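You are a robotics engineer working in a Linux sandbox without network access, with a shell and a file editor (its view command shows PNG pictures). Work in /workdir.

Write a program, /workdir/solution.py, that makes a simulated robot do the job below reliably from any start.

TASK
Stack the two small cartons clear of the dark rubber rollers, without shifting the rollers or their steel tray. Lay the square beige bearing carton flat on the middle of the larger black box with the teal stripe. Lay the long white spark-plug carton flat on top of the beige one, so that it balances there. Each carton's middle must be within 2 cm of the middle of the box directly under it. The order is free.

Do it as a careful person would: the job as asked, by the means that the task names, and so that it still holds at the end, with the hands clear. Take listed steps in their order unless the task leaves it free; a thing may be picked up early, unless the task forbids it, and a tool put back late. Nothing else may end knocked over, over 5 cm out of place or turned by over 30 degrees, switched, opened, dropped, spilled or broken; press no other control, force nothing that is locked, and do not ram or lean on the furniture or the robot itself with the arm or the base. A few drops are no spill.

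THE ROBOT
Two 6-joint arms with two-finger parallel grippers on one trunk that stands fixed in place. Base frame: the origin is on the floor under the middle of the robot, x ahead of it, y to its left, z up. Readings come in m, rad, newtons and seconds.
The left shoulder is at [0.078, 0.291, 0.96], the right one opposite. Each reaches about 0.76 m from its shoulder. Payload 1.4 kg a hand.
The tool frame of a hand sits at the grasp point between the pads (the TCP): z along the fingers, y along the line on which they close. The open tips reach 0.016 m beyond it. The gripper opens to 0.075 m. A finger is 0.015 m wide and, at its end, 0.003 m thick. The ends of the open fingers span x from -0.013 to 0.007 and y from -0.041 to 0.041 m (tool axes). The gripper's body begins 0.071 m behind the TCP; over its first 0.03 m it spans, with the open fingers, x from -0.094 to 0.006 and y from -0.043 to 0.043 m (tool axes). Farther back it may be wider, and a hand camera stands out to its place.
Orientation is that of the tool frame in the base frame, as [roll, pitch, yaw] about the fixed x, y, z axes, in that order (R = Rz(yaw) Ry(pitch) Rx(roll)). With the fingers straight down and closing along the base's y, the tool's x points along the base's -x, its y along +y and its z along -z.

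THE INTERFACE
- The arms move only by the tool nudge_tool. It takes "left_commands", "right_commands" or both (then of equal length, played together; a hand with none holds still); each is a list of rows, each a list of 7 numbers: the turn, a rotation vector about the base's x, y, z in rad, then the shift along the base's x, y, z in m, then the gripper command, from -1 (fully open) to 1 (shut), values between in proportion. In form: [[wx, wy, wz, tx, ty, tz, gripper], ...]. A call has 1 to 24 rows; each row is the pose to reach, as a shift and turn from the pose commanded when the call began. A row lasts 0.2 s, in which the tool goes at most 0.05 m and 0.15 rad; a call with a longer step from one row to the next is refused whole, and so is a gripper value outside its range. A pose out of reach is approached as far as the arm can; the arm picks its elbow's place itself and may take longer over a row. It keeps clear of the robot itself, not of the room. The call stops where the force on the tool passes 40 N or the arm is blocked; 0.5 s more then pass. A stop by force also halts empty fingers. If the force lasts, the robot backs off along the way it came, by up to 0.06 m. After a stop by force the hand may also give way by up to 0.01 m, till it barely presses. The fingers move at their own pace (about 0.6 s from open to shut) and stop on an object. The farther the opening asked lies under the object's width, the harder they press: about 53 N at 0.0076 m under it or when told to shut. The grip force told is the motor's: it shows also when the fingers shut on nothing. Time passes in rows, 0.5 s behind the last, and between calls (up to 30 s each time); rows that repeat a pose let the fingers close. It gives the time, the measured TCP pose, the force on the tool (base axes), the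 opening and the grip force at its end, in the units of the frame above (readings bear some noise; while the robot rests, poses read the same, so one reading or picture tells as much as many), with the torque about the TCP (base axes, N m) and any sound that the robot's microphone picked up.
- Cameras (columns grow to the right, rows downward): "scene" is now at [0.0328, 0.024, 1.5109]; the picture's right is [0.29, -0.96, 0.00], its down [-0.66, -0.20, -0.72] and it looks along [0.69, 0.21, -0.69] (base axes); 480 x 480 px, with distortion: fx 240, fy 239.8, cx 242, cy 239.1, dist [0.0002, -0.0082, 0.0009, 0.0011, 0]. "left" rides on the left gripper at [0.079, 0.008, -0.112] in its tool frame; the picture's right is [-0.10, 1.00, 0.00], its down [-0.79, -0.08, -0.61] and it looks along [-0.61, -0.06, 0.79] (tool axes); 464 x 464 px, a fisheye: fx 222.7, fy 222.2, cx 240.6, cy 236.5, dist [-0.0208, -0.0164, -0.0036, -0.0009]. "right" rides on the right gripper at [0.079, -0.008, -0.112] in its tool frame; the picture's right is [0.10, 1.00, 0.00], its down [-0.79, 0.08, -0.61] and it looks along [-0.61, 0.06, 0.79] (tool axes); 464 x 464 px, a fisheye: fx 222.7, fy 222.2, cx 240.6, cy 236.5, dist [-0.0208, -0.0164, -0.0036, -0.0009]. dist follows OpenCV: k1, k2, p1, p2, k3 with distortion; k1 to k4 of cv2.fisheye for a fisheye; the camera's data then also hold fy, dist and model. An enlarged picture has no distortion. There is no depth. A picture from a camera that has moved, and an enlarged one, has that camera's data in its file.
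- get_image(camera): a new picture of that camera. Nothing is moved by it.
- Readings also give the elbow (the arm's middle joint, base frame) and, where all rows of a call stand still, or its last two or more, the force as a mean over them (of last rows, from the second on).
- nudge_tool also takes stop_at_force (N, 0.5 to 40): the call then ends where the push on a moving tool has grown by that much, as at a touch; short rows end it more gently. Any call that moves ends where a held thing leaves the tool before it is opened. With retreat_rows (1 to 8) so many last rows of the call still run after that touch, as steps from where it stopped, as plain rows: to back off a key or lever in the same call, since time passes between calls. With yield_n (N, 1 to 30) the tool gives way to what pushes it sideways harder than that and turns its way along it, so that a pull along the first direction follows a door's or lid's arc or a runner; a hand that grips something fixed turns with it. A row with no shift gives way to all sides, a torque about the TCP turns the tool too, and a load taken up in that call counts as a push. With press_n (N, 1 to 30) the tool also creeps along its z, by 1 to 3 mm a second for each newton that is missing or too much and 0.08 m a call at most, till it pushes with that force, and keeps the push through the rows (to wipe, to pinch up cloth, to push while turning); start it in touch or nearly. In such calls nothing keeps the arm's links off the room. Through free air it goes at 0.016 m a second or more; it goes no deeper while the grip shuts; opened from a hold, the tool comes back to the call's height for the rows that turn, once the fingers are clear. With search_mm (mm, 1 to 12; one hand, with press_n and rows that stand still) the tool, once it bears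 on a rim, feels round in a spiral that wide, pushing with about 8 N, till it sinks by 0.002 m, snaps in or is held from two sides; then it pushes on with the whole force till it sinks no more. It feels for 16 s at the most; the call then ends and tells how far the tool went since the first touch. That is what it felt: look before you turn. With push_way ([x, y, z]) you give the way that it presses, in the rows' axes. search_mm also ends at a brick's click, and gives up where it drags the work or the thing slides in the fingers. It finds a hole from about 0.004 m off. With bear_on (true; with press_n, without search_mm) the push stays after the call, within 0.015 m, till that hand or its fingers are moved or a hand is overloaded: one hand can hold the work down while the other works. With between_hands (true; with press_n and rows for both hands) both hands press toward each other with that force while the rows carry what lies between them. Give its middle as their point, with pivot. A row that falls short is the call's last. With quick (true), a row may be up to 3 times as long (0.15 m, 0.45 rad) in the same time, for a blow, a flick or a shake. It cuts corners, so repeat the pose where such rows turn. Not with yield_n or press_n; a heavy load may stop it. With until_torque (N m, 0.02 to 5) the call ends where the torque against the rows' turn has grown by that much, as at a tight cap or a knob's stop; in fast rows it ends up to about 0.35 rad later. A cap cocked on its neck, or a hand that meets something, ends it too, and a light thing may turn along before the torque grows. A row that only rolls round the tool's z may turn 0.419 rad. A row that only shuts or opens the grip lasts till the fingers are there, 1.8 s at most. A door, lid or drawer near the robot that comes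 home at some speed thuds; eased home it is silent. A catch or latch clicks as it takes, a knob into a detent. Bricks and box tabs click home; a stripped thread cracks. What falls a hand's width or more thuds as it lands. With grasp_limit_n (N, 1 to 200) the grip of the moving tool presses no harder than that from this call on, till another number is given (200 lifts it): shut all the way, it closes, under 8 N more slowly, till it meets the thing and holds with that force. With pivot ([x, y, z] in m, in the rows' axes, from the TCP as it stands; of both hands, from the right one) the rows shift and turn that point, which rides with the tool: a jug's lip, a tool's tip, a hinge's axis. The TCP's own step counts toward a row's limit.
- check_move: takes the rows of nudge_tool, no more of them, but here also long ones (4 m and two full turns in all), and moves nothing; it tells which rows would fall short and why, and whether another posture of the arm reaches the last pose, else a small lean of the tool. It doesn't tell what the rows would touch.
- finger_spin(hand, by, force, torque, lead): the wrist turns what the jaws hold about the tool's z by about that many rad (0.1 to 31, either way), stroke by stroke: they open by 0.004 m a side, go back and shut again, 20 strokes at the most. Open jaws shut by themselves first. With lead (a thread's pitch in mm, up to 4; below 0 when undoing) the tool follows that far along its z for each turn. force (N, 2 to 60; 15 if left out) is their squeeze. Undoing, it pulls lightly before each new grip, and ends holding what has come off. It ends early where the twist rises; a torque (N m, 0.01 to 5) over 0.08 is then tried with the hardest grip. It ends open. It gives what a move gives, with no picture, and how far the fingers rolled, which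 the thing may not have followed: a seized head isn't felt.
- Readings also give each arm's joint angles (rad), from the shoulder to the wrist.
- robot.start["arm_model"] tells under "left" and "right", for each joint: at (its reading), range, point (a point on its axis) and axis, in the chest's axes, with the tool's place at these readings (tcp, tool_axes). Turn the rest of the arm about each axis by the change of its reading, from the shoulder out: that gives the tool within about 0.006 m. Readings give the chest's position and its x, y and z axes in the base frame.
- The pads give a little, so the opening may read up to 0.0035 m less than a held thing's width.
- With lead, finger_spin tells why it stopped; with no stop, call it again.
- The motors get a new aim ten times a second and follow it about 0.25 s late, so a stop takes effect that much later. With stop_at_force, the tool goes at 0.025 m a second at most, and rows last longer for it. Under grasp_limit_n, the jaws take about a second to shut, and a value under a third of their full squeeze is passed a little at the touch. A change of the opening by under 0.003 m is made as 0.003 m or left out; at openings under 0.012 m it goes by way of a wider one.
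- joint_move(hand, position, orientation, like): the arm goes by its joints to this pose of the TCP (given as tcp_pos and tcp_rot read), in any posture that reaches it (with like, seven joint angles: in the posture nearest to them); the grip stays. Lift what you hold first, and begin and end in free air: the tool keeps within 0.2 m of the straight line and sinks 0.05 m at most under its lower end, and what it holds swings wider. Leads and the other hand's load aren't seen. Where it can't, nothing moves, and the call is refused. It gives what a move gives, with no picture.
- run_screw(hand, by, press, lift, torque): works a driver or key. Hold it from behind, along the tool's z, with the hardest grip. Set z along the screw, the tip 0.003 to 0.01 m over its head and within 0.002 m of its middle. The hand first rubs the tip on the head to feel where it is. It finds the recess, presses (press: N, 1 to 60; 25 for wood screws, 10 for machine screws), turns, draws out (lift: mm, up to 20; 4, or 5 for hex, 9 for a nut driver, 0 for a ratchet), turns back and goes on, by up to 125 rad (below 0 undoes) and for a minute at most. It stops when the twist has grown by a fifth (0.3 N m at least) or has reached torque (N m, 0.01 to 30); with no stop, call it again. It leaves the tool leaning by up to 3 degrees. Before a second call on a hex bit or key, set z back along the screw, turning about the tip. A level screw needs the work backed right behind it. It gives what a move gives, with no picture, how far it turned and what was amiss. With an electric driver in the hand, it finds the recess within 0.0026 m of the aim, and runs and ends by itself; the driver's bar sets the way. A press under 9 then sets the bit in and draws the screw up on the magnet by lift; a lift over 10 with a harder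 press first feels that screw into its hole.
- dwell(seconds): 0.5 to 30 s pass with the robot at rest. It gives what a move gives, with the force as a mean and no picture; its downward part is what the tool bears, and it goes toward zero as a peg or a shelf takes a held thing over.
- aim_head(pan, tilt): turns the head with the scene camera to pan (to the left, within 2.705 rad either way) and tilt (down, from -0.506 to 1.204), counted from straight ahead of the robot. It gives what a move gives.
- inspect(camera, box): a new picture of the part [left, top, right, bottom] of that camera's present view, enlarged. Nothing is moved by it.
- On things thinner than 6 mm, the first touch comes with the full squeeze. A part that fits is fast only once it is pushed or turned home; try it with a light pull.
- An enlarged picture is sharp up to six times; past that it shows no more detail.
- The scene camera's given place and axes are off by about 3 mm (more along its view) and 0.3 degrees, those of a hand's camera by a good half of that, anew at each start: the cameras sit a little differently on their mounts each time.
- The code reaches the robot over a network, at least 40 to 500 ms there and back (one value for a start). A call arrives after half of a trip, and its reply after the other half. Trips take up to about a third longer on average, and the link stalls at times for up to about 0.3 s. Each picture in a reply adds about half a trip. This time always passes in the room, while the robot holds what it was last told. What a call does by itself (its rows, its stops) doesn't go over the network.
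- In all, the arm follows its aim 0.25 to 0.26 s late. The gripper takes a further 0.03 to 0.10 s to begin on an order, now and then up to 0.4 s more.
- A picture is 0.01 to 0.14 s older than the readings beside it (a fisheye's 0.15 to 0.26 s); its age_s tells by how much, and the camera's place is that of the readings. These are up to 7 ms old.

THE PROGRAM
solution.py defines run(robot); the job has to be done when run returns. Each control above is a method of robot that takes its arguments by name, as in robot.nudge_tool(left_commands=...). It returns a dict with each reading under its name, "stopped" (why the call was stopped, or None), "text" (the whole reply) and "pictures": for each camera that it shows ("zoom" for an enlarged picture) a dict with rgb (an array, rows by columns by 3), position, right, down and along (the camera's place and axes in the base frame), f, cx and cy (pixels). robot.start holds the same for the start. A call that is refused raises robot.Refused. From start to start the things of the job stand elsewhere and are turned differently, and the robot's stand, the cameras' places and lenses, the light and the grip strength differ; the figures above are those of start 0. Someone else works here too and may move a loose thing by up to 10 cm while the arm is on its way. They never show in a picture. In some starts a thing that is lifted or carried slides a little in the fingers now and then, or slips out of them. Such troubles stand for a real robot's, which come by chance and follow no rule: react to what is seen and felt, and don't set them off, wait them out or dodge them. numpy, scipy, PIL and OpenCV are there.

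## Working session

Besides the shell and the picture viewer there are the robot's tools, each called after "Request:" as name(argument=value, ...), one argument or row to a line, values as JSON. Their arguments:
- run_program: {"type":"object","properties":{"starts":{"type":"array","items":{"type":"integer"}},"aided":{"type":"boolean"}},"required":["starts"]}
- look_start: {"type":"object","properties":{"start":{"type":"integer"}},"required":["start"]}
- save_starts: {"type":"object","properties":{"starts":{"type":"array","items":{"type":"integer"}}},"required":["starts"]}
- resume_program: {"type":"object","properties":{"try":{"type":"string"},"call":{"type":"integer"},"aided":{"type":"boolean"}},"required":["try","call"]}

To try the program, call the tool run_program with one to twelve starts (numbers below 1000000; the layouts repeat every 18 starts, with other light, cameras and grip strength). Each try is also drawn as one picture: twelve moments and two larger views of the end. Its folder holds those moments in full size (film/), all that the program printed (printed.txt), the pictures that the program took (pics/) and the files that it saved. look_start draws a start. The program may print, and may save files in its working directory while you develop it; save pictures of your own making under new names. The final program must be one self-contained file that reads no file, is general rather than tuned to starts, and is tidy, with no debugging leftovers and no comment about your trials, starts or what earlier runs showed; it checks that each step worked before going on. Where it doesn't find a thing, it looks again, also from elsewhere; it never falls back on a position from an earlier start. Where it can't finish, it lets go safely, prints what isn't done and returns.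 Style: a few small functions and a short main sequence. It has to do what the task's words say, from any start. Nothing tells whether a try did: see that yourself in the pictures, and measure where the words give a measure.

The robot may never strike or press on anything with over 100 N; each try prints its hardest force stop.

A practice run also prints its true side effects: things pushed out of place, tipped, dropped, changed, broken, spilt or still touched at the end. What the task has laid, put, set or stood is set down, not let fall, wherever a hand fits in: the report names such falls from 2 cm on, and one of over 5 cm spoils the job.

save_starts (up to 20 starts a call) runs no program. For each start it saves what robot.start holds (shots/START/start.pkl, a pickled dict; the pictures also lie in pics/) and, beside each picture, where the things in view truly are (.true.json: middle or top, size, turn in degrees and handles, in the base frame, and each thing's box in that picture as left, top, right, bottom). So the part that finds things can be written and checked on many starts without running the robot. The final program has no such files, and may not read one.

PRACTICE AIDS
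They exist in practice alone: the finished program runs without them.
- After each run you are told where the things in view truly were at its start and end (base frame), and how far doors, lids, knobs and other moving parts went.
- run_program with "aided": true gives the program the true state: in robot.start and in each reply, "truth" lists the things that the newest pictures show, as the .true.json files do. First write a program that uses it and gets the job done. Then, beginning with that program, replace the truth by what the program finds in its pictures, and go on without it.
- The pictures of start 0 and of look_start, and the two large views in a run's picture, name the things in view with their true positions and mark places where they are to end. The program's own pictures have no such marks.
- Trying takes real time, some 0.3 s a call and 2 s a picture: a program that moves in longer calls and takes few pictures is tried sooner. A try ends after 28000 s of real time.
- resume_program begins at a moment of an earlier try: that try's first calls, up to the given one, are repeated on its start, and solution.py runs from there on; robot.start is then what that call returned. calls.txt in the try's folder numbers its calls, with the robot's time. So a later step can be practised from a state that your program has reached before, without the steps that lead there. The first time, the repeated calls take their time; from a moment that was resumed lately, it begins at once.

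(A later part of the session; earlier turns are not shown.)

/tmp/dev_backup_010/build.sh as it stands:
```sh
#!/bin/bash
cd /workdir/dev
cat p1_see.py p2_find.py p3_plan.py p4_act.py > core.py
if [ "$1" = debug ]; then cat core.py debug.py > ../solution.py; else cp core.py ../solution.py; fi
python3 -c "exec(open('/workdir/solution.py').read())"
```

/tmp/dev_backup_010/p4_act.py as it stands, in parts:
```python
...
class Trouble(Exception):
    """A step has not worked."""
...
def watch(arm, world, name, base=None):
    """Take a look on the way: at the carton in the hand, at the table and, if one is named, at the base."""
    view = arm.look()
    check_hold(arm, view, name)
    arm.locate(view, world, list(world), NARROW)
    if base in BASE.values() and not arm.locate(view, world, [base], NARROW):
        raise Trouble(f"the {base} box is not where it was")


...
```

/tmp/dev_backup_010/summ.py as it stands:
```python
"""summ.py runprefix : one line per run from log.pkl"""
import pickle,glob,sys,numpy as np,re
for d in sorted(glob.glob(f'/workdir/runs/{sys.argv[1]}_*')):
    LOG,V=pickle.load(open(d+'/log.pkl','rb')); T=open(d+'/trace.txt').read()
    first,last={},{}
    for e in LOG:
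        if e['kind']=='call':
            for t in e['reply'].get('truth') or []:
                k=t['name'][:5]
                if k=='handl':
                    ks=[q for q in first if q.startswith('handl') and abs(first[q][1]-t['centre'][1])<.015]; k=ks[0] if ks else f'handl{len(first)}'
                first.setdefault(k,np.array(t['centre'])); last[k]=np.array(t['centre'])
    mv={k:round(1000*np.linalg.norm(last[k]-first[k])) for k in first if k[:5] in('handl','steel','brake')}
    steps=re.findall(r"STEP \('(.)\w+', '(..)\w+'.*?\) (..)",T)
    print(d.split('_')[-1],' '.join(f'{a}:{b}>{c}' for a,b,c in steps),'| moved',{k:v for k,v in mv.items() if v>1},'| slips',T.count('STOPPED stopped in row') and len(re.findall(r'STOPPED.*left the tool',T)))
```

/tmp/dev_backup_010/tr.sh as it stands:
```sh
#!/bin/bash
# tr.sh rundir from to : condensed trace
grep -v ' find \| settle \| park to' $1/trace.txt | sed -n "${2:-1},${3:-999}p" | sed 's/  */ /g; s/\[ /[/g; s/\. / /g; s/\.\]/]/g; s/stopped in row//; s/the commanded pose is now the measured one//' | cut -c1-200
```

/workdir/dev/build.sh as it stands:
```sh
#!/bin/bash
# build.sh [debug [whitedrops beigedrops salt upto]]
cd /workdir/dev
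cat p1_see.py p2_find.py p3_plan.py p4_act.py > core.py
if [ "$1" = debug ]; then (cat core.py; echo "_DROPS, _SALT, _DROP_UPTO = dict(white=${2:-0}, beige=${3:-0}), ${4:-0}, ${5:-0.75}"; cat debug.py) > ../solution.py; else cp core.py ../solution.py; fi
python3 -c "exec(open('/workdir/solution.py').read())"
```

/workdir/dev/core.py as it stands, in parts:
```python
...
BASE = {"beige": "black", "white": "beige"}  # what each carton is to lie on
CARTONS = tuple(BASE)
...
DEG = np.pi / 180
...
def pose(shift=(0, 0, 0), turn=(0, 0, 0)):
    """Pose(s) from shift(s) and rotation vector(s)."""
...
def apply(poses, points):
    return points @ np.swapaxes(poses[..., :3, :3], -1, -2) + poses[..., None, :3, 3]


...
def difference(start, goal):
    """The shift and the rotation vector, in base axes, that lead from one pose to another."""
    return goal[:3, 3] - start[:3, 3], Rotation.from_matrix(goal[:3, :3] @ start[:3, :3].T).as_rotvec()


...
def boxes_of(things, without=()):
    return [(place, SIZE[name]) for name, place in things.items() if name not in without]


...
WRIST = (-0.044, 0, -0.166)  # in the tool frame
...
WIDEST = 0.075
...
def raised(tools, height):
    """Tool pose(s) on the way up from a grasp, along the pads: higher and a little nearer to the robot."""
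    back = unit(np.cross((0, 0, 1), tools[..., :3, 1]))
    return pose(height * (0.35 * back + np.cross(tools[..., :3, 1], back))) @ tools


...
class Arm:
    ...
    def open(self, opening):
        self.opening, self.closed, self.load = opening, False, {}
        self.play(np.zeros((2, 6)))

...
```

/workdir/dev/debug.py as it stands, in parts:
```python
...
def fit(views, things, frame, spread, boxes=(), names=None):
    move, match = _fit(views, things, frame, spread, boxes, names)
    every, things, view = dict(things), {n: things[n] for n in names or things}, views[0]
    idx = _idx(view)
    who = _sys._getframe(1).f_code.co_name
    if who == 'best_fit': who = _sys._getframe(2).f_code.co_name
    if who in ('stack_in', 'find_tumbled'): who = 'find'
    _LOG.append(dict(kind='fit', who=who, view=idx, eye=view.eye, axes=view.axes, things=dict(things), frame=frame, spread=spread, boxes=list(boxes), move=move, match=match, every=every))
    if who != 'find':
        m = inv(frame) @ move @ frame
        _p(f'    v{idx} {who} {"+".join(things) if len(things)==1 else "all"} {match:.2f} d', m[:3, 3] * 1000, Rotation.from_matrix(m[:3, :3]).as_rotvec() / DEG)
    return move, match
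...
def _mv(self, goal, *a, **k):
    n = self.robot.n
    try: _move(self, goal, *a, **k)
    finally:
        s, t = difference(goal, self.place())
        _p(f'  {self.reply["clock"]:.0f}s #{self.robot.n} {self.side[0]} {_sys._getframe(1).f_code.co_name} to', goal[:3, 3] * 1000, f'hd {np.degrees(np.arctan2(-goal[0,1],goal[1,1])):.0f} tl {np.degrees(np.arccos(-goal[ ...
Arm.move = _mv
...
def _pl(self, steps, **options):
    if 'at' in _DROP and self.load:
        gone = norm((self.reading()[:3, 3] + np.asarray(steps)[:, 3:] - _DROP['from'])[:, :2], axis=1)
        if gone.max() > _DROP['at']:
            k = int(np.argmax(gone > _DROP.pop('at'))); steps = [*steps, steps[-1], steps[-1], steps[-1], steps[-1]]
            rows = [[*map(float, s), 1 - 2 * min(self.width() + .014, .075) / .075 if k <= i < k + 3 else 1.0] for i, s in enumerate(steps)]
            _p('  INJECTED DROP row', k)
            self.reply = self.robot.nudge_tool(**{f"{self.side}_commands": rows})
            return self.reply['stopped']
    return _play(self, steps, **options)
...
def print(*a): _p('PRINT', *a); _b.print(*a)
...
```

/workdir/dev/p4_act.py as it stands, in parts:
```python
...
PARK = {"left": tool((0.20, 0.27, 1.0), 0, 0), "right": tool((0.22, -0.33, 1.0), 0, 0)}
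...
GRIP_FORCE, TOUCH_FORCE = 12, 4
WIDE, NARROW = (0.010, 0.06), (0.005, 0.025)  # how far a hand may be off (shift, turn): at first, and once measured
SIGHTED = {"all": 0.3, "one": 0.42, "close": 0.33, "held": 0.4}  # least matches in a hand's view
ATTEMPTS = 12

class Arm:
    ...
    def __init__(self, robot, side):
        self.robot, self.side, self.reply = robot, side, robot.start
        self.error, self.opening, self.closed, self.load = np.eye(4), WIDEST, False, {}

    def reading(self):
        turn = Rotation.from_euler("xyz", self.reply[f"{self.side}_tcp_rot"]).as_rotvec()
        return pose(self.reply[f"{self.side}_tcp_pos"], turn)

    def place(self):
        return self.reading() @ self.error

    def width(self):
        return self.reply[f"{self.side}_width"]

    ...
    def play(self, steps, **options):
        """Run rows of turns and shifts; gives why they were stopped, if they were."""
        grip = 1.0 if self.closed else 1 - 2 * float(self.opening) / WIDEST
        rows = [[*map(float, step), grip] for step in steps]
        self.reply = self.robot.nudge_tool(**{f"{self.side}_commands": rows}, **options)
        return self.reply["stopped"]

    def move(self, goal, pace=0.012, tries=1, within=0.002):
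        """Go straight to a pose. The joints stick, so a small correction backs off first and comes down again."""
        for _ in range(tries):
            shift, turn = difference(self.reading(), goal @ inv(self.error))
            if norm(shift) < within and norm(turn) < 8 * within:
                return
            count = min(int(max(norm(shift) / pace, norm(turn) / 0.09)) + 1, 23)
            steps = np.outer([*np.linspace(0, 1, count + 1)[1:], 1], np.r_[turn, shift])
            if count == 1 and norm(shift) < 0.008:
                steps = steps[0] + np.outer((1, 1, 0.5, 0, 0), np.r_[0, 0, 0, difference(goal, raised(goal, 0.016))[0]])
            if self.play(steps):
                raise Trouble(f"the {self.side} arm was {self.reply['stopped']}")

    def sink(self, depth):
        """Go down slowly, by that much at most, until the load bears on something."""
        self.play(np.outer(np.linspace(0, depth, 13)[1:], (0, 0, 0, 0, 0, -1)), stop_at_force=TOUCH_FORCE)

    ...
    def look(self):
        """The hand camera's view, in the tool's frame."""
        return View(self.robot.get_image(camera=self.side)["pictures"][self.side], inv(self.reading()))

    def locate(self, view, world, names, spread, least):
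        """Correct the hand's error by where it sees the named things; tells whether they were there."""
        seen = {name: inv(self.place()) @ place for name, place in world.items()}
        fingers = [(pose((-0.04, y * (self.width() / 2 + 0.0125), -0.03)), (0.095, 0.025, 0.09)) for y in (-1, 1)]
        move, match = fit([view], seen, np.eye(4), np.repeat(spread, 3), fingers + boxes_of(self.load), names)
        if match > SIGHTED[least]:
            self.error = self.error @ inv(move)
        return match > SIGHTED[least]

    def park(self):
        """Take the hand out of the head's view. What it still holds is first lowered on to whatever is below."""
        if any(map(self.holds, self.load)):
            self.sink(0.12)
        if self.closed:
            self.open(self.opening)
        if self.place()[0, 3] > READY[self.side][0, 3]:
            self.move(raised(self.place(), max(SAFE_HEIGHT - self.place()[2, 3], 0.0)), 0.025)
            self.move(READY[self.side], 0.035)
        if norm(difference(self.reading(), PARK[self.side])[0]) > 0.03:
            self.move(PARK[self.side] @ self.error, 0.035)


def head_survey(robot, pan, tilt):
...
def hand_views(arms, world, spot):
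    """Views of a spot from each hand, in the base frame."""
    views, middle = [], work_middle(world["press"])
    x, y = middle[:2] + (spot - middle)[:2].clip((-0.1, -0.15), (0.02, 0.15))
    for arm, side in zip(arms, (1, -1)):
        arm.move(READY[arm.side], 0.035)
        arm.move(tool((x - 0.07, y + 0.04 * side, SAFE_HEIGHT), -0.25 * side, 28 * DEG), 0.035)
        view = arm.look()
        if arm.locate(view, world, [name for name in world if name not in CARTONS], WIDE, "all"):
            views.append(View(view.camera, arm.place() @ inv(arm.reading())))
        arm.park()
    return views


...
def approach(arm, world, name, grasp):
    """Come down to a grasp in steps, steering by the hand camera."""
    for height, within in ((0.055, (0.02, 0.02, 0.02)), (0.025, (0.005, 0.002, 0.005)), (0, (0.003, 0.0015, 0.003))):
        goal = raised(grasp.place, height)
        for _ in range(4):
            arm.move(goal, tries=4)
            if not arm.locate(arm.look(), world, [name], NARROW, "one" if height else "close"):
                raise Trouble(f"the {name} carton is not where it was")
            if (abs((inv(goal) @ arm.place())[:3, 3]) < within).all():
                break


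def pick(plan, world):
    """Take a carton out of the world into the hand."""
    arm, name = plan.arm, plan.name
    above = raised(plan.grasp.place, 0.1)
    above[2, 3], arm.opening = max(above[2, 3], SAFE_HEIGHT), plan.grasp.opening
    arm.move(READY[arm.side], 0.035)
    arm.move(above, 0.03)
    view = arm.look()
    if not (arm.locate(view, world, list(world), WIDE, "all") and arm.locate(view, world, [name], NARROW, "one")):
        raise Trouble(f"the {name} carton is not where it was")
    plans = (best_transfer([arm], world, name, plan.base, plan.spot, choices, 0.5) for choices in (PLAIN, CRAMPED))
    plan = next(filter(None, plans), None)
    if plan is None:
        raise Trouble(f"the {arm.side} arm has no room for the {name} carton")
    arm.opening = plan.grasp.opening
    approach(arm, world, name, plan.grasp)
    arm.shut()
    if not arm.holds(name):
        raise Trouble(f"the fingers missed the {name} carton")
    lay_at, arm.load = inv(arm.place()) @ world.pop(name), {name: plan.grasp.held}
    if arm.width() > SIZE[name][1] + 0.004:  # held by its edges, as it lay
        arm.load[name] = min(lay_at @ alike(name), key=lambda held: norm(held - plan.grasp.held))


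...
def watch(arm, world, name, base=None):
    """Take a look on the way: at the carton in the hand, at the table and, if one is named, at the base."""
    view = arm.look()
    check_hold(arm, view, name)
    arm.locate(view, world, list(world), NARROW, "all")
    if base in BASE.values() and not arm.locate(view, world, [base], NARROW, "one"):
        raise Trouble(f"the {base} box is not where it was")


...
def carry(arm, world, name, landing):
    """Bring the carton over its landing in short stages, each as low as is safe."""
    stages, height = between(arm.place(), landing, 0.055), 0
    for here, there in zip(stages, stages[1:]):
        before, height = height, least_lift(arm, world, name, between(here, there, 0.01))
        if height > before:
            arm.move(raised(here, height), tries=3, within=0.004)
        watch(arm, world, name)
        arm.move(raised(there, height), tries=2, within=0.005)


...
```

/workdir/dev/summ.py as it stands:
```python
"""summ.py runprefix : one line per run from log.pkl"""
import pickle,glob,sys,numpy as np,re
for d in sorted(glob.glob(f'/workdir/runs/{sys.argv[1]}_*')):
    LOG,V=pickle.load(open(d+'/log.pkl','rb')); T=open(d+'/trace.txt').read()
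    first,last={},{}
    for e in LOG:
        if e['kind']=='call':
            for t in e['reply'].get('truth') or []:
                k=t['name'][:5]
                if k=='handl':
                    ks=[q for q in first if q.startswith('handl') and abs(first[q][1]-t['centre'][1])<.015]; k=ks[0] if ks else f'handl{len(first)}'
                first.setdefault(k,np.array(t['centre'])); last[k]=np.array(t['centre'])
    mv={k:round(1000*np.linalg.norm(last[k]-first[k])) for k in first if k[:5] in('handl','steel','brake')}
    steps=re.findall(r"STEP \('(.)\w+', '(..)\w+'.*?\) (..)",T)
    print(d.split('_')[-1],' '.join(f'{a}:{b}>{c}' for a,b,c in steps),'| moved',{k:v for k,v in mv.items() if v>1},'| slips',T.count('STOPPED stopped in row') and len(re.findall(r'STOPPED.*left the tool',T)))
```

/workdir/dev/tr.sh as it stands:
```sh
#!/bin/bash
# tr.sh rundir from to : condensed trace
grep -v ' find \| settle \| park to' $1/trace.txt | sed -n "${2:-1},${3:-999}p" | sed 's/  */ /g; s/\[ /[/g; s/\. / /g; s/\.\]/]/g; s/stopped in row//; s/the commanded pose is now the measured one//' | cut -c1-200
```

```bash
cd /workdir/dev; cat > t_wide2.py <<'E'
import pickle,glob,sys
from core import *
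np.set_printoptions(precision=1,suppress=True,linewidth=200)
E=[]
for d in sorted(glob.glob('/workdir/runs/012_*')+glob.glob('/workdir/runs/010_*')):
    LOG,V=pickle.load(open(d+'/log.pkl','rb')); seen=set(); cam=None
    cams=[e['args']['camera'] for e in LOG if e['kind']=='call' and e['name'] in('get_image','inspect')]
    for e in LOG:
        if e['kind']=='fit' and e['who']=='locate' and 'every' in e and len(e['things'])>1 and e['spread'][3]>.05:
            side=e['eye'][1]>0
            if side in seen or e['match']<.4: continue
            seen.add(side); E.append(e['move'])
E.append(pose(np.array([23,-35.1,38.9])/1000,np.array([4.1,9.2,-5])*DEG))
E=np.array(E); print(len(E))
print('rot',np.std(Rotation.from_matrix(E[:,:3,:3]).as_rotvec()/DEG,0))
for p in ((0,0,0),WRIST,(-.044,0,-.24),(-.044,0,-.32)):
    t=(apply(E,np.array([p]))[:,0]-p)*1000; print(p,t.std(0),abs(t).max(0))
E
python3 t_wide2.py
```

```text
28
rot [2.2 3.4 3.2]
(0, 0, 0) [11.7  9.  12.5] [35.  35.1 38.9]
(-0.044, 0, -0.166) [ 4.8  8.6 14.8] [15.8 18.6 48.6]
(-0.044, 0, -0.24) [ 5.8 10.1 14.8] [16.8 17.3 49.8]
(-0.044, 0, -0.32) [ 9.3 12.2 14.9] [26.3 22.2 51. ]
```

```bash
cd /workdir/dev; mkdir -p old/v012; cp p?_*.py debug.py old/v012/; python3 - <<'E'
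s=open('p4_act.py').read()
def rep(a,b):
    global s
    assert s.count(a)==1,a
    s=s.replace(a,b)
rep('''WIDE, NARROW = (0.010, 0.06), (0.005, 0.025)  # how far a hand may be off (shift, turn): at first, and once measured
SIGHTED = {"all": 0.3, "one": 0.42, "close": 0.33, "held": 0.4}  # least matches in a hand's view
''','''SAG, PRESSING = 0.016, 0.024  # a free hand may stay this far under its command; this far over it, it presses
WIDE, NARROW = (0.01, 0.015, 0.02), (0.004,)  # how far a hand may be off: at first, and once measured
NEARBY = (0.005, 0.005, 0.005, 0.01, 0.01, 0.05)  # spread for fit: a thing that a hand has before it
SIGHTED = {"all": 0.38, "one": 0.42, "held": 0.4}  # least matches in a hand's view
''')
rep('''        self.error, self.opening, self.closed, self.load = np.eye(4), WIDEST, False, {}
''','''        self.error, self.opening, self.closed, self.load = np.eye(4), WIDEST, False, {}
        self.lag = 0.0  # how far the hand stands above its command
''')
rep('''        rows = [[*map(float, step), grip] for step in steps]
        self.reply = self.robot.nudge_tool(**{f"{self.side}_commands": rows}, **options)
''','''        rows = [[*map(float, step), grip] for step in steps]
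        command = self.reading()[2, 3] - self.lag + rows[-1][5]
        self.reply = self.robot.nudge_tool(**{f"{self.side}_commands": rows}, **options)
        self.lag = 0.0 if self.reply["stopped"] else self.reading()[2, 3] - command
''')
rep('''        for _ in range(tries):
            shift, turn = difference(self.reading(), goal @ inv(self.error))
            if norm(shift) < within and norm(turn) < 8 * within:
                return
''','''        for again in range(tries):
            shift, turn = difference(self.reading(), goal @ inv(self.error))
            if norm(shift) < within and norm(turn) < 8 * within:
                return
            if again and shift[2] < 0 and self.lag > PRESSING:
                raise Trouble(f"the {self.side} hand has met something")
''')
rep('''    def sink(self, depth):''','''    def glide(self, goal):
        """Go to a pose or somewhat over it, however the joints sag."""
        self.move(pose((0, 0, self.lag + SAG)) @ goal)

    def sink(self, depth):''')
a=s.index('    def locate(self'); b=s.index('    def park(self')
s=s[:a]+'''    def compare(self, view, world, names, frame, spread):
        """The move, in the tool frame, that takes the named things to where a view shows them; and its match."""
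        seen = {name: inv(self.place()) @ place for name, place in world.items()}
        fingers = [(pose((-0.04, y * (self.width() / 2 + 0.0125), -0.03)), (0.095, 0.025, 0.09)) for y in (-1, 1)]
        return fit([view], seen, frame, spread, fingers + boxes_of(self.load), names)

    def locate(self, view, world, names, reaches):
        """Correct the hand's error by where it sees the named things together; tells whether they were there."""
        for reach in reaches:
            move, match = self.compare(view, world, names, np.eye(4), np.repeat((reach, 6 * reach), 3))
            if match > SIGHTED["all"]:
                self.error = self.error @ inv(move)
                return True
        return False

    def sight(self, view, world, name):
        """The pose in which a view shows one thing; None if it is not near its place."""
        move, match = self.compare(view, world, [name], inv(self.place()) @ pose(world[name][:3, 3]), NEARBY)
        return self.place() @ move @ inv(self.place()) @ world[name] if match > SIGHTED["one"] else None

    def home_on(self, view, world, name):
        """Correct the hand's error by one thing, if it is there. That gives a shift, but too little to tell a turn."""
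        seen = self.sight(view, world, name)
        if seen is not None:
            self.error = inv(self.reading()) @ pose((world[name] - seen)[:3, 3]) @ self.place()
        return seen is not None

'''+s[b:]
rep('''            self.move(PARK[self.side] @ self.error, 0.035)
''','''            self.move(PARK[self.side] @ self.error, 0.035)
        self.lag = 0.0
''')
rep('''if name not in CARTONS], WIDE, "all"):''','''if name not in CARTONS], WIDE):''')
rep('''    """Come down to a grasp in steps, steering by the hand camera."""''','''    """Come down to a grasp in steps, steering by the hand camera. At the last, the fingers may hide too much."""''')
rep('''        for _ in range(4):
            arm.move(goal, tries=4)
            if not arm.locate(arm.look(), world, [name], NARROW, "one" if height else "close"):
''','''        arm.move(raised(goal, 0.006))
        for _ in range(4):
            arm.move(goal, tries=4, within=max(height / 10, 0.002))
            if not arm.home_on(arm.look(), world, name) and height:
''')
rep('''    if not (arm.locate(view, world, list(world), WIDE, "all") and arm.locate(view, world, [name], NARROW, "one")):
        raise Trouble(f"the {name} carton is not where it was")
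''','''    world[name] = arm.sight(view, world, name) if arm.locate(view, world, list(world), WIDE) else None
    if world[name] is None:
        raise Trouble(f"the {name} carton is not where it was")
''')
rep('''    arm.locate(view, world, list(world), NARROW, "all")
    if base in BASE.values() and not arm.locate(view, world, [base], NARROW, "one"):''','''    arm.locate(view, world, list(world), NARROW)
    if base in BASE.values() and not arm.home_on(view, world, base):''')
rep('''            arm.move(raised(here, height), tries=3, within=0.004)
        watch(arm, world, name)
        arm.move(raised(there, height), tries=2, within=0.005)
''','''            arm.glide(raised(here, height))
        watch(arm, world, name)
        arm.glide(raised(there, height))
''')
open('p4_act.py','w').write(s)

s=open('debug.py').read()
rep("    if who == 'best_fit': who = _sys._getframe(2).f_code.co_name\n","    if who in ('best_fit', 'compare'): who = _sys._getframe(2).f_code.co_name\n")
rep("{self.side[0]} {_sys._getframe(1).f_code.co_name} to'","{self.side[0]} {_sys._getframe(1).f_code.co_name.replace(\"glide\", \"carry\")} to'")
rep("w {self.width()*1000:.1f} F'","lag {self.lag*1000:.0f} w {self.width()*1000:.1f} F'")
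rep('''            self.reply = self.robot.nudge_tool(**{f"{self.side}_commands": rows})
''','''            self.reply = self.robot.nudge_tool(**{f"{self.side}_commands": rows}); self.lag = 0
''')
open('debug.py','w').write(s)
E
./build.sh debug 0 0
```

```text
(no output)
```

Request:
run_program(
  starts=[8,9,3,26,12,600006,15,4],
  aided=true,
)

```text
start 8: the program ran to its end; ended at 120 s after 84 calls; force stops 0; side effects: none; picture: runs/013_start8/film.png
truly, at the start (base frame, m): bearing box middle [0.643, -0.022, 0.842], turned 0.0 degrees; brake shoe box middle [0.528, 0.124, 0.82], turned -15.0 degrees; spark plug box middle [0.537, -0.04, 0.85], turned 0.0 degrees; blast air valve middle [0.338, 0.43, 0.935], turned to -0.0 degrees (shut 0.0, open 90.0); handlebar grip middle [0.57, -0.077, 0.819], turned 0.0 degrees; handlebar grip middle [0.57, -0.04, 0.819], turned 0.0 degrees; steel parts tray middle [0.57, -0.04, 0.812], turned 0.0 degrees; handlebar grip middle [0.57, -0.003, 0.819], turned 0.0 degrees; filter press door middle [0.724, 0.087, 0.934], turned to 0.0 degrees (shut 0.0, open 110.0)
truly, at the end (base frame, m): bearing box middle [0.531, 0.125, 0.85], turned -21.0 degrees; brake shoe box middle [0.528, 0.124, 0.82], turned -15.0 degrees; spark plug box middle [0.53, 0.125, 0.874], turned -20.0 degrees
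truly, parts that move: blast air valve turns from 0 (shut) to 90 (open) degrees: -0 at the start, -0 to -0 on the way, -0 at the end; filter press door turns from 0 (shut) to 110 (open) degrees: 0 at the start, 0 to 0 on the way, 0 at the end; filter press key slides from 0 (shut) to 4 (open) mm: -0 at the start, -0 to -0 on the way, -0 at the end; filter press ram slides from 0 (shut) to 155 (open) mm: 0 at the start, 0 to 0 on the way, 0 at the end; waste oil bucket handle turns from 93 (shut) to -93 (open) degrees: 93 at the start, 93 to 93 on the way, 93 at the end
Both cartons are stacked on the black box.

start 9: the program ran to its end; ended at 800 s after 405 calls; force stops 0; side effects: none; picture: runs/013_start9/film.png
truly, at the start (base frame, m): bearing box middle [0.643, -0.072, 0.842], turned 0.0 degrees; brake shoe box middle [0.636, 0.122, 0.82], turned -171.0 degrees; spark plug box middle [0.537, -0.09, 0.85], turned 0.0 degrees; blast air valve middle [0.338, 0.38, 0.935], turned to -0.0 degrees (shut 0.0, open 90.0); handlebar grip middle [0.57, -0.127, 0.819], turned 0.0 degrees; handlebar grip middle [0.57, -0.09, 0.819], turned 0.0 degrees; steel parts tray middle [0.57, -0.09, 0.812], turned 0.0 degrees; handlebar grip middle [0.57, -0.053, 0.819], turned 0.0 degrees; filter press door middle [0.724, 0.037, 0.934], turned to 0.0 degrees (shut 0.0, open 110.0)
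truly, at the end (base frame, m): bearing box middle [0.634, 0.123, 0.85], turned -12.0 degrees; brake shoe box middle [0.636, 0.122, 0.82], turned -171.0 degrees; spark plug box middle [0.631, 0.126, 0.874], turned -9.0 degrees; handlebar grip middle [0.568, -0.127, 0.819], turned 0.0 degrees
truly, parts that move: blast air valve turns from 0 (shut) to 90 (open) degrees: -0 at the start, -0 to -0 on the way, -0 at the end; filter press door turns from 0 (shut) to 110 (open) degrees: 0 at the start, 0 to 0 on the way, 0 at the end; filter press key slides from 0 (shut) to 4 (open) mm: -0 at the start, -0 to -0 on the way, -0 at the end; filter press ram slides from 0 (shut) to 155 (open) mm: 0 at the start, 0 to 0 on the way, 0 at the end; waste oil bucket handle turns from 93 (shut) to -93 (open) degrees: 93 at the start, 93 to 93 on the way, 93 at the end
Looking again: the beige carton is not where it was.
Looking again: the beige carton is not where it was.
Looking again: no hand can get at the beige carton.
Looking again: no hand can get at the beige carton.
Looking again: no hand can get at the beige carton.
Looking again: no hand can get at the beige carton.
Looking again: no hand can get at the beige carton.
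Both cartons are stacked on the black box.

start 3: the program ran to its end; ended at 229 s after 143 calls; force stops 0; side effects: none; picture: runs/013_start3/film.png
truly, at the start (base frame, m): bearing box middle [0.693, -0.072, 0.842], turned 0.0 degrees; brake shoe box middle [0.583, 0.162, 0.82], turned 91.0 degrees; spark plug box middle [0.587, -0.09, 0.85], turned 0.0 degrees; blast air valve middle [0.388, 0.38, 0.935], turned to -0.0 degrees (shut 0.0, open 90.0); handlebar grip middle [0.62, -0.127, 0.819], turned 0.0 degrees; handlebar grip middle [0.62, -0.09, 0.819], turned 0.0 degrees; steel parts tray middle [0.62, -0.09, 0.812], turned 0.0 degrees; handlebar grip middle [0.62, -0.053, 0.819], turned 0.0 degrees
truly, at the end (base frame, m): bearing box middle [0.582, 0.16, 0.85], turned 30.0 degrees; brake shoe box middle [0.583, 0.162, 0.82], turned 91.0 degrees; spark plug box middle [0.58, 0.158, 0.874], turned 40.0 degrees; blast air valve middle [0.388, 0.38, 0.935], turned to -0.0 degrees (shut 0.0, open 90.0)
truly, parts that move: blast air valve turns from 0 (shut) to 90 (open) degrees: -0 at the start, -0 to -0 on the way, -0 at the end; filter press door turns from 0 (shut) to 110 (open) degrees: 0 at the start, 0 to 0 on the way, 0 at the end; filter press key slides from 0 (shut) to 4 (open) mm: -0 at the start, -0 to -0 on the way, -0 at the end; filter press ram slides from 0 (shut) to 155 (open) mm: 0 at the start, 0 to 0 on the way, 0 at the end; waste oil bucket handle turns from 93 (shut) to -93 (open) degrees: 93 at the start, 93 to 93 on the way, 93 at the end
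Both cartons are stacked on the black box.

start 26: the program ran to its end; ended at 129 s after 83 calls; force stops 0; side effects: none; picture: runs/013_start26/film.png
truly, at the start (base frame, m): bearing box middle [0.643, -0.022, 0.842], turned 0.0 degrees; brake shoe box middle [0.528, 0.124, 0.82], turned -15.0 degrees; spark plug box middle [0.537, -0.04, 0.85], turned 0.0 degrees; blast air valve middle [0.338, 0.43, 0.935], turned to -0.0 degrees (shut 0.0, open 90.0); handlebar grip middle [0.57, -0.077, 0.819], turned 0.0 degrees; handlebar grip middle [0.57, -0.003, 0.819], turned 0.0 degrees; handlebar grip middle [0.57, -0.04, 0.819], turned 0.0 degrees; steel parts tray middle [0.57, -0.04, 0.812], turned 0.0 degrees; filter press door middle [0.724, 0.087, 0.934], turned to 0.0 degrees (shut 0.0, open 110.0); filter press key middle [0.726, 0.09, 1.13], slid to -0.0 (shut 0.0, open 0.004)
truly, at the end (base frame, m): bearing box middle [0.528, 0.125, 0.85], turned -21.0 degrees; brake shoe box middle [0.528, 0.124, 0.82], turned -15.0 degrees; spark plug box middle [0.526, 0.125, 0.874], turned -21.0 degrees
truly, parts that move: blast air valve turns from 0 (shut) to 90 (open) degrees: -0 at the start, -0 to -0 on the way, -0 at the end; filter press door turns from 0 (shut) to 110 (open) degrees: 0 at the start, 0 to 0 on the way, 0 at the end; filter press key slides from 0 (shut) to 4 (open) mm: -0 at the start, -0 to -0 on the way, -0 at the end; filter press ram slides from 0 (shut) to 155 (open) mm: 0 at the start, 0 to 0 on the way, 0 at the end; waste oil bucket handle turns from 93 (shut) to -93 (open) degrees: 93 at the start, 93 to 93 on the way, 93 at the end
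Both cartons are stacked on the black box.

start 12: the program ran to its end; ended at 124 s after 85 calls; force stops 0; side effects: none; picture: runs/013_start12/film.png
truly, at the start (base frame, m): bearing box middle [0.643, 0.028, 0.842], turned 0.0 degrees; brake shoe box middle [0.557, 0.194, 0.82], turned -2.0 degrees; spark plug box middle [0.537, 0.01, 0.85], turned 0.0 degrees; blast air valve middle [0.338, 0.48, 0.935], turned to -0.0 degrees (shut 0.0, open 90.0); handlebar grip middle [0.57, 0.047, 0.819], turned 0.0 degrees; handlebar grip middle [0.57, 0.01, 0.819], turned 0.0 degrees; handlebar grip middle [0.57, -0.027, 0.819], turned 0.0 degrees; steel parts tray middle [0.57, 0.01, 0.812], turned 0.0 degrees; filter press door middle [0.724, 0.137, 0.934], turned to 0.0 degrees (shut 0.0, open 110.0)
truly, at the end (base frame, m): bearing box middle [0.552, 0.199, 0.85], turned -7.0 degrees; brake shoe box middle [0.557, 0.194, 0.82], turned -2.0 degrees; spark plug box middle [0.551, 0.201, 0.874], turned -8.0 degrees; blast air valve middle [0.338, 0.48, 0.935], turned to -0.0 degrees (shut 0.0, open 90.0)
truly, parts that move: blast air valve turns from 0 (shut) to 90 (open) degrees: -0 at the start, -0 to -0 on the way, -0 at the end; filter press door turns from 0 (shut) to 110 (open) degrees: 0 at the start, 0 to 0 on the way, 0 at the end; filter press key slides from 0 (shut) to 4 (open) mm: -0 at the start, -0 to -0 on the way, -0 at the end; filter press ram slides from 0 (shut) to 155 (open) mm: 0 at the start, 0 to 0 on the way, 0 at the end; waste oil bucket handle turns from 93 (shut) to -93 (open) degrees: 93 at the start, 93 to 93 on the way, 93 at the end
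Both cartons are stacked on the black box.

start 600006: the program ran to its end; ended at 157 s after 97 calls; force stops 0; side effects: none; picture: runs/013_start600006/film.png
truly, at the start (base frame, m): bearing box middle [0.643, 0.028, 0.842], turned 0.0 degrees; brake shoe box middle [0.557, 0.194, 0.82], turned -2.0 degrees; spark plug box middle [0.537, 0.01, 0.85], turned 0.0 degrees; blast air valve middle [0.338, 0.48, 0.935], turned to -0.0 degrees (shut 0.0, open 90.0); handlebar grip middle [0.57, 0.047, 0.819], turned 0.0 degrees; handlebar grip middle [0.57, -0.027, 0.819], turned 0.0 degrees; handlebar grip middle [0.57, 0.01, 0.819], turned 0.0 degrees; steel parts tray middle [0.57, 0.01, 0.812], turned 0.0 degrees; filter press door middle [0.724, 0.137, 0.934], turned to 0.0 degrees (shut 0.0, open 110.0); filter press key middle [0.726, 0.14, 1.13], slid to -0.0 (shut 0.0, open 0.004)
truly, at the end (base frame, m): bearing box middle [0.559, 0.202, 0.85], turned -7.0 degrees; brake shoe box middle [0.557, 0.194, 0.82], turned -2.0 degrees; spark plug box middle [0.559, 0.206, 0.874], turned -10.0 degrees; blast air valve middle [0.338, 0.48, 0.935], turned to -0.0 degrees (shut 0.0, open 90.0)
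truly, parts that move: blast air valve turns from 0 (shut) to 90 (open) degrees: -0 at the start, -0 to -0 on the way, -0 at the end; filter press door turns from 0 (shut) to 110 (open) degrees: 0 at the start, 0 to 0 on the way, 0 at the end; filter press key slides from 0 (shut) to 4 (open) mm: -0 at the start, -0 to -0 on the way, -0 at the end; filter press ram slides from 0 (shut) to 155 (open) mm: 0 at the start, 0 to 0 on the way, 0 at the end; waste oil bucket handle turns from 93 (shut) to -93 (open) degrees: 93 at the start, 93 to 93 on the way, 93 at the end
Both cartons are stacked on the black box.

start 15: the program ran to its end; ended at 141 s after 99 calls; force stops 0; side effects: none; picture: runs/013_start15/film.png
truly, at the start (base frame, m): bearing box middle [0.643, -0.072, 0.842], turned 0.0 degrees; brake shoe box middle [0.557, 0.135, 0.82], turned 51.0 degrees; spark plug box middle [0.537, -0.09, 0.85], turned 0.0 degrees; blast air valve middle [0.338, 0.38, 0.935], turned to -0.0 degrees (shut 0.0, open 90.0); handlebar grip middle [0.57, -0.127, 0.819], turned 0.0 degrees; handlebar grip middle [0.57, -0.09, 0.819], turned 0.0 degrees; handlebar grip middle [0.57, -0.053, 0.819], turned 0.0 degrees; steel parts tray middle [0.57, -0.09, 0.812], turned 0.0 degrees; filter press door middle [0.724, 0.037, 0.934], turned to 0.0 degrees (shut 0.0, open 110.0)
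truly, at the end (base frame, m): bearing box middle [0.551, 0.131, 0.85], turned 40.0 degrees; brake shoe box middle [0.557, 0.135, 0.82], turned 51.0 degrees; spark plug box middle [0.549, 0.131, 0.874], turned 42.0 degrees; blast air valve middle [0.338, 0.38, 0.935], turned to -0.0 degrees (shut 0.0, open 90.0); handlebar grip middle [0.57, -0.127, 0.819], turned 0.0 degrees
truly, parts that move: blast air valve turns from 0 (shut) to 90 (open) degrees: -0 at the start, -0 to -0 on the way, -0 at the end; filter press door turns from 0 (shut) to 110 (open) degrees: 0 at the start, 0 to 0 on the way, 0 at the end; filter press key slides from 0 (shut) to 4 (open) mm: -0 at the start, -0 to -0 on the way, -0 at the end; filter press ram slides from 0 (shut) to 155 (open) mm: 0 at the start, 0 to 0 on the way, 0 at the end; waste oil bucket handle turns from 93 (shut) to -93 (open) degrees: 93 at the start, 93 to 93 on the way, 93 at the end
Both cartons are stacked on the black box.

start 4: the program ran to its end; ended at 160 s after 105 calls; force stops 0; side effects: none; picture: runs/013_start4/film.png
truly, at the start (base frame, m): bearing box middle [0.643, -0.022, 0.842], turned 0.0 degrees; brake shoe box middle [0.583, 0.169, 0.82], turned 71.0 degrees; spark plug box middle [0.537, -0.04, 0.85], turned 0.0 degrees; blast air valve middle [0.338, 0.43, 0.935], turned to -0.0 degrees (shut 0.0, open 90.0); handlebar grip middle [0.57, -0.077, 0.819], turned 0.0 degrees; handlebar grip middle [0.57, -0.04, 0.819], turned 0.0 degrees; steel parts tray middle [0.57, -0.04, 0.812], turned 0.0 degrees; handlebar grip middle [0.57, -0.003, 0.819], turned 0.0 degrees; filter press door middle [0.724, 0.087, 0.934], turned to 0.0 degrees (shut 0.0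, open 110.0)
truly, at the end (base frame, m): bearing box middle [0.58, 0.172, 0.85], turned 1.0 degrees; brake shoe box middle [0.583, 0.169, 0.82], turned 71.0 degrees; spark plug box middle [0.578, 0.174, 0.874], turned -10.0 degrees
truly, parts that move: blast air valve turns from 0 (shut) to 90 (open) degrees: -0 at the start, -0 to -0 on the way, -0 at the end; filter press door turns from 0 (shut) to 110 (open) degrees: 0 at the start, 0 to 0 on the way, 0 at the end; filter press key slides from 0 (shut) to 4 (open) mm: -0 at the start, -0 to -0 on the way, -0 at the end; filter press ram slides from 0 (shut) to 155 (open) mm: 0 at the start, 0 to 0 on the way, 0 at the end; waste oil bucket handle turns from 93 (shut) to -93 (open) degrees: 93 at the start, 93 to 93 on the way, 93 at the end
Both cartons are stacked on the black box.
```

```bash
cd /workdir/dev; ./tr.sh ../runs/013_start9 1 75; python3 summ.py 013
```

```text
 truth beari [643 -72 842] 0/20 brake [636 122 820] -171/0 spark [537 -90 850] 0/0
 stack False beige 0.00 white 0.52 loose 0.81
WORLD black [639.3 123.8 820 ] tray [573.5 -89.6 812.5] beige [646.7 -71.6 840.4] [-92 -2 -20] white [539.1 -89 850 ] [179 0 0]
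STEP ('right', 'beige', array([639.3, 123.8, 840 ])) black cost 2.4 open 75 rel [90 0 0] left err [0 0 0] [0 0 0] right err [0 0 0] [0 0 0]
 12s #6 r pick to [330 -170 1000] hd 14 tl 29 x1 off [-5 0.5 -1.8] 0.8 lag -2 w 75.0 F [-2.4 -1.3 -2 ]
 15s #7 r pick to [602.5 -66.1 960 ] hd -2 tl 40 x1 off [0.5 -0.5 -5.9] 1.3 lag -8 w 75.0 F [2 0.5 0.2]
 truth beari [643 -72 842] 0/20 brake [636 122 820] -171/0 spark [537 -90 850] 0/0
 v2 locate all 0.57 d [35.5 -16.3 28.5] [1.5 8.5 -2.7]
 v2 sight beige 0.68 d [-0.5 -0.4 1.4] [0.2 -0.1 1.2]
 18s #9 r approach to [610.4 -69 922.4] hd -1 tl 46 x1 off [0.4 0.6 12.5] 2.4 lag 4 w 69.1 F [-13 -6.5 -2.1]
 20s #10 r approach to [612.5 -69.2 916.4] hd -1 tl 46 x1 off [2.1 0.2 3.1] 0.5 lag 7 w 69.1 F [-3.7 -0.7 -0.2]
 truth beari [643 -72 842] 0/20 brake [636 122 820] -171/0 spark [537 -90 850] 0/0
 v3 sight beige 0.15 d [4 -10.5 -3.8] [0 0 -0.9]
PRINT Looking again: the beige carton is not where it was.
 truth beari [643 -72 842] 0/20 brake [636 122 820] -171/0 spark [537 -90 850] 0/0
 stack False beige 0.00 white 0.52 loose 0.81
 34s #18 l hand_views to [330 130 1000] hd -14 tl 29 x1 off [-6 2.3 -1.1] 1.2 lag -1 w 75.0 F [-2.1 1.9 -2.3]
 36s #19 l hand_views to [571.1 -31.6 960 ] hd -14 tl 28 x1 off [-51.6 31.4 10.9] 1.0 lag 10 w 75.0 F [-3.3 0.5 0 ]
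 truth beari [643 -72 842] 0/20 brake [636 122 820] -171/0 spark [537 -90 850] 0/0
 v6 locate all 0.49 d [-4 0.6 -1.3] [1.7 0.1 -0.9]
 44s #23 r hand_views to [330 -170 1000] hd 14 tl 29 x1 off [0.6 -2.9 6.8] 0.8 lag 7 w 69.1 F [1 -1.3 1.3]
 46s #24 r hand_views to [571.1 -111.6 960 ] hd 14 tl 28 x1 off [-3.6 2.9 -2.1] 0.8 lag 5 w 69.1 F [7.8 3.6 3.2]
 truth beari [643 -72 842] 0/20 brake [636 122 820] -171/0 spark [537 -90 850] 0/0
 v7 locate all 0.45 d [-21.4 7.4 -11.8] [-2.8 -2.4 2.8]
 TUMBLED v[5, 6, 7] beige 0.63 [646.6 -71.5 841.8] [178.1 -20.3 1.3]
 60s #29 l hand_views to [330 130 1000] hd -14 tl 29 x1 off [-6.2 -0.1 -0.8] 0.9 lag -1 w 75.0 F [-2.7 3.5 -2.2]
 62s #30 l hand_views to [469 -49 960] hd -14 tl 28 x1 off [5.6 0.4 4.1] 1.0 lag 3 w 75.0 F [-6.8 7.5 -2.8]
 truth beari [643 -72 842] 0/20 brake [636 122 820] -171/0 spark [537 -90 850] 0/0
 v8 locate all 0.52 d [6.1 -2.8 2.6] [-0.1 0.3 0.2]
 70s #34 r hand_views to [330 -170 1000] hd 14 tl 29 x1 off [-0.9 -3.4 4.9] 0.8 lag 5 w 69.1 F [-0.4 -0.6 0.8]
 72s #35 r hand_views to [469 -129 960] hd 14 tl 28 x1 off [-1.8 -0 0 ] 0.7 lag 5 w 69.1 F [-4.8 -1.6 -1 ]
 truth beari [643 -72 842] 0/20 brake [636 122 820] -171/0 spark [537 -90 850] 0/0
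 v9 locate all 0.44 d [-12.8 -0.3 -10.6] [0.1 -1.4 0.4]
 TUMBLED v[5, 8, 9] white 0.72 [540.2 -89.6 849.8] [179.7 -0.9 2.8]
WORLD black [639.3 123.8 820 ] tray [573.5 -89.6 812.5] beige [648.3 -71.7 840 ] [178 -20 1] white [539.9 -89.4 850 ] [180 0 0]
STEP ('right', 'beige', array([639.3, 123.8, 840 ])) black cost 3.3 open 75 rel [169 0 0] left err [-2.1 2.1 -1.4] [-1.5 -0.4 0.6] right err [0.4 6.2 -8.5] [1.4 -4.6 -0.3]
 84s #40 r pick to [330 -170 1000] hd 14 tl 29 x1 off [-5.9 -1.8 -0.7] 1.2 lag -1 w 75.0 F [-0.7 -0.5 -1.2]
 87s #41 r pick to [605.5 -52.9 960 ] hd -12 tl 52 x1 off [3.4 -0.2 -1.2] 0.7 lag -2 w 75.0 F [6.9 3.4 2.6]
 truth beari [643 -72 842] 0/20 brake [636 122 820] -171/0 spark [537 -90 850] 0/0
 v10 locate all 0.58 d [22.5 -2.6 14.4] [2.3 1.2 -3.8]
 v10 sight beige 0.66 d [0.3 -1 0.3] [-0.2 -0.3 -0.6]
 91s #43 r approach to [618.6 -59.5 911.3] hd -12 tl 53 x1 off [-1.3 4.4 9.4] 1.4 lag 7 w 75.0 F [-3 -1.6 0.5]
 92s #44 r approach to [620.5 -60.5 905.3] hd -12 tl 53 x1 off [-0.5 -0.4 -1 ] 0.3 lag 6 w 75.0 F [-8.8 -5.4 0.3]
 truth beari [643 -72 842] 0/20 brake [636 122 820] -171/0 spark [537 -90 850] 0/0
 v11 sight beige 0.68 d [11.3 2.8 22.9] [0.4 -1.4 -2.9]
 98s #49 r approach to [620.5 -60.5 905.3] hd -12 tl 53 x4 off [-1.6 -1.1 -16.3] 2.2 lag -14 w 75.0 F [3.9 1.7 -1.4]
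 truth beari [643 -72 842] 0/20 brake [636 122 820] -171/0 spark [537 -90 850] 0/0
 v12 sight beige 0.70 d [-7.4 -1.4 -13.5] [0.1 -0.3 -0.7]
 100s #51 r approach to [628.2 -64.4 881.4] hd -12 tl 53 x1 off [4.8 3 21.7] 3.6 lag 8 w 75.0 F [-10.6 -6.4 -1.2]
 105s #54 r approach to [630.2 -65.4 875.4] hd -12 tl 53 x3 off [1.5 -0.9 -1.5] 0.4 lag 10 w 75.0 F [-0.3 0.3 0 ]
 truth beari [684 -70 824] 22/26 brake [636 122 820] -171/0 spark [537 -90 850] 0/0
 v13 sight beige 0.31 d [7.9 -3.8 11.5] [-0.1 -0.7 -0.3]
PRINT Looking again: the beige carton is not where it was.
 truth beari [684 -70 824] 22/26 brake [636 122 820] -171/0 spark [537 -90 850] 0/0
 stack False beige 0.00 white 0.52 loose 0.83
 118s #62 l hand_views to [330 130 1000] hd -14 tl 29 x1 off [-6.4 0.6 -2.3] 1.3 lag -2 w 75.0 F [-2.4 2 -2 ]
 121s #63 l hand_views to [571.1 -28.3 960 ] hd -14 tl 28 x1 off [-49.1 29.4 14.3] 1.3 lag 12 w 75.0 F [-6.5 4.4 -1.3]
 truth beari [684 -70 824] 22/26 brake [636 122 820] -171/0 spark [537 -90 850] 0/0
 v16 locate all 0.49 d [-8.2 1.3 -3.3] [0.2 -1.4 -0.1]
 129s #67 r hand_views to [330 -170 1000] hd 14 tl 29 x1 off [-3.5 0.5 1.8] 0.8 lag 2 w 75.0 F [-1.8 -1.7 -1.3]
 131s #68 r hand_views to [571.1 -108.3 960 ] hd 14 tl 28 x1 off [-5.8 -0.3 -0.7] 0.6 lag 1 w 75.0 F [0.6 0.7 0.1]
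 truth beari [684 -70 824] 22/26 brake [636 122 820] -171/0 spark [537 -90 850] 0/0
 v17 locate all 0.43 d [18.4 -0.6 8.1] [-2.1 2.8 3.1]
 TUMBLED v[15, 16, 17] beige 0.59 [688.4 -69.1 824.2] [21.1 25 9 ]
 144s #72 l hand_views to [330 130 1000] hd -14 tl 29 x1 off [-6.2 1.5 -2.7] 1.3 lag -3 w 75.0 F [0 -0.7 1 ]
 146s #73 l hand_views to [471.1 -49.6 960 ] hd -14 tl 28 x1 off [1.6 -0.5 7.1] 0.9 lag 4 w 75.0 F [-6.4 6.6 -3.3]
 truth beari [684 -70 824] 22/26 brake [636 122 820] -171/0 spark [537 -90 850] 0/0
 v18 locate all 0.51 d [8.2 -1.7 2.6] [-0.3 1.5 -0 ]
 154s #77 r hand_views to [330 -170 1000] hd 14 tl 29 x1 off [0.2 -0.8 4.7] 0.8 lag 4 w 75.0 F [2.7 2.3 3.3]
 155s #78 r hand_views to [471.1 -129.6 960 ] hd 14 tl 28 x1 off [-5.8 -3.9 -2.1] 0.6 lag 2 w 75.0 F [-5.1 -1.3 -1 ]
 truth beari [684 -70 824] 22/26 brake [636 122 820] -171/0 spark [537 -90 850] 0/0
 v19 locate all 0.43 d [-28.4 -4 -13 ] [-1.8 -5 0.4]
 TUMBLED v[15, 18, 19] white 0.63 [538 -88.6 852.9] [-0.7 1.9 -2.4]
WORLD black [639.3 123.8 820 ] tray [573.4 -89.7 812.5] beige [688.1 -69.1 824.5] [21 25 9] white [539.7 -89 850 ] [-1 0 0]
STEP ('right', 'white', array([505.9, 52.7, 800 ])) table cost 0.1 open 56 rel [0 0 -0] left err [-2.1 2.6 -1 ] [-1.4 -0.5 0.8] right err [-0.6 10.3 -17.6] [3.1 -3.6 0.1]
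start12 l:be>bl l:wh>be | moved {} | slips 0
start15 r:be>bl r:wh>be | moved {} | slips 0
start26 l:be>bl l:wh>be | moved {} | slips 0
start3 r:wh>ta r:be>bl r:wh>be | moved {} | slips 0
start4 l:be>bl l:wh>be | moved {} | slips 0
start600006 l:be>bl l:wh>be | moved {'handl4': 2, 'handl5': 2, 'steel': 2, 'handl7': 2} | slips 0
start8 l:be>bl l:wh>be | moved {} | slips 0
start9 r:be>bl r:be>bl r:wh>ta r:be>ta l:be>bl l:wh>be | moved {'handl4': 2, 'handl5': 2, 'steel': 2, 'handl7': 3} | slips 0
```

```bash
cd /workdir/dev; for s in 600006 12; do ./tr.sh ../runs/013_start$s | awk '/shut/{on=1} /WORLD/{if(on) exit} on' | grep -v check_hold | tail -22; echo; done
```

```text
 truth beari [610 62 872] -5/13 brake [557 194 820] -2/0 spark [539 10 850] -1/0
 v9 locate all 0.45 d [0.7 3.2 2.3] [0.1 -0.1 -0.3]
 66s #39 l carry to [579.4 113.6 874.4] hd -8 tl 58 x1 off [0.3 1.1 0.4] 0.4 lag -14 w 55.4 F [4.1 -2.5 -2.6]
 truth beari [590 110 870] -6/8 brake [557 194 820] -2/0 spark [539 10 850] -1/0
 v10 locate all 0.44 d [0.4 1.6 2.3] [-0.5 0.7 0.3]
 68s #41 l carry to [555.7 155.3 877.3] hd -9 tl 64 x1 off [0.4 -0.6 -0.1] 0.4 lag -14 w 55.4 F [5.2 -1.8 -2.3]
 truth beari [568 151 872] -7/3 brake [557 194 820] -2/0 spark [539 10 850] -1/0
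 v11 locate all 0.46 d [0.9 1.4 1.2] [-0.1 -0 0.1]
 71s #43 l carry to [531.9 197 879.6] hd -10 tl 69 x1 off [0 -1.1 0.7] 0.1 lag -14 w 55.4 F [3.5 -1.5 -2.2]
 truth beari [545 192 876] -7/3 brake [557 194 820] -2/0 spark [539 10 850] -1/0
 v12 locate all 0.38 d [2.1 1.2 1.5] [-0.4 0.4 0.5]
 v12 sight black 0.58 d [0.1 2.6 -2.7] [0.1 0.6 1 ]
 75s #46 l lay to [540.4 199 872.8] hd -8 tl 68 x2 off [-0.7 1 -2.6] 0.2 lag -7 w 55.4 F [-2.8 -0.3 0.8]
 truth beari [553 199 864] -6/2 brake [557 194 820] -2/0 spark [539 10 850] -1/0
 v13 locate all 0.40 d [0 -1.2 -0.1] [-0.6 0.5 -0 ]
 v13 sight black 0.66 d [0.1 0.5 -0.1] [0.3 0 0.5]
 78s #48 l lay to [541.2 198.9 863 ] hd -8 tl 69 x1 off [0.9 1.8 1.8] 0.7 lag -5 w 55.0 F [-2.6 1.2 1.1]
 STOPPED  7 (left hand): the force on the tool changed by as much as was asked; the commanded pose now lies on the row's line, as far along as the tool got
 sink [2.3 0.2 -4.5] F [-2.6 1.2 1.1] [-0.4 0.1 1.6]
 84s #51 l lay to [528.4 204.2 911.1] hd -8 tl 70 x1 off [2.1 -0.6 -3.6] 0.3 lag -2 w 74.9 F [4.2 -1.1 -2.1]
 truth beari [559 202 850] -7/0 brake [557 194 820] -2/0 spark [539 10 850] -1/0
 stack False beige 0.00 white 0.28 loose 0.84

 truth beari [605 63 880] -8/15 brake [557 194 820] -2/0 spark [537 10 850] 0/0
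 v7 locate all 0.49 d [-1.4 4 0.4] [0 0.1 -0.2]
 38s #24 l carry to [590 111.9 874.4] hd -10 tl 56 x1 off [-0.6 0.1 1.3] 0.2 lag -14 w 55.9 F [4.8 -3.1 -1.5]
 truth beari [589 110 870] -8/10 brake [557 194 820] -2/0 spark [537 10 850] 0/0
 v8 locate all 0.44 d [-0.8 1.1 1.6] [-0.3 0.4 -0 ]
 41s #26 l carry to [567 153.3 877.9] hd -10 tl 61 x1 off [0.1 -0.2 1.5] 0.3 lag -13 w 55.9 F [2.9 -1.8 -1.9]
 truth beari [569 151 874] -7/5 brake [557 194 820] -2/0 spark [537 10 850] 0/0
 v9 locate all 0.45 d [0 1.7 1.1] [0.2 -0 0.1]
 44s #28 l carry to [544 194.8 881.6] hd -10 tl 66 x1 off [0.9 -1 0.6] 0.5 lag -12 w 55.9 F [4.3 -1.3 -2.3]
 truth beari [548 192 876] -7/1 brake [557 194 820] -2/0 spark [537 10 850] 0/0
 v10 locate all 0.40 d [1 0.6 1.5] [-0.3 -0.2 0.5]
 v10 sight black 0.55 d [-0.7 -0.5 0.8] [-0.3 0.6 -0.3]
 47s #31 l lay to [550.8 197.3 871.7] hd -10 tl 66 x2 off [-1.1 0.7 -0.6] 0.2 lag -5 w 55.9 F [-3.5 1 1.2]
 truth beari [553 196 866] -7/1 brake [557 194 820] -2/0 spark [537 10 850] 0/0
 v11 locate all 0.38 d [0.6 0.7 0.8] [-0.2 0.7 -0.2]
 v11 sight black 0.52 d [0.1 1 -0.9] [-0.3 0.6 0.6]
 51s #34 l lay to [549 197.2 862 ] hd -10 tl 67 x2 off [-3.8 2.1 -5.3] 0.6 lag -7 w 55.9 F [-3.5 1.1 0.9]
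 STOPPED  5 (left hand): the force on the tool changed by as much as was asked; the commanded pose now lies on the row's line, as far along as the tool got
 sink [2.3 -1.3 -0.4] F [-3.5 1.1 0.9] [0.9 0 -0.5]
 55s #37 l lay to [530.4 201.3 906.3] hd -10 tl 68 x1 off [2.2 0.1 -0.5] 0.0 lag -0 w 74.5 F [3.5 0.5 -1.4]
 truth beari [552 199 850] -7/0 brake [557 194 820] -2/0 spark [537 10 850] 0/0
 stack False beige 0.00 white 0.29 loose 0.84
```

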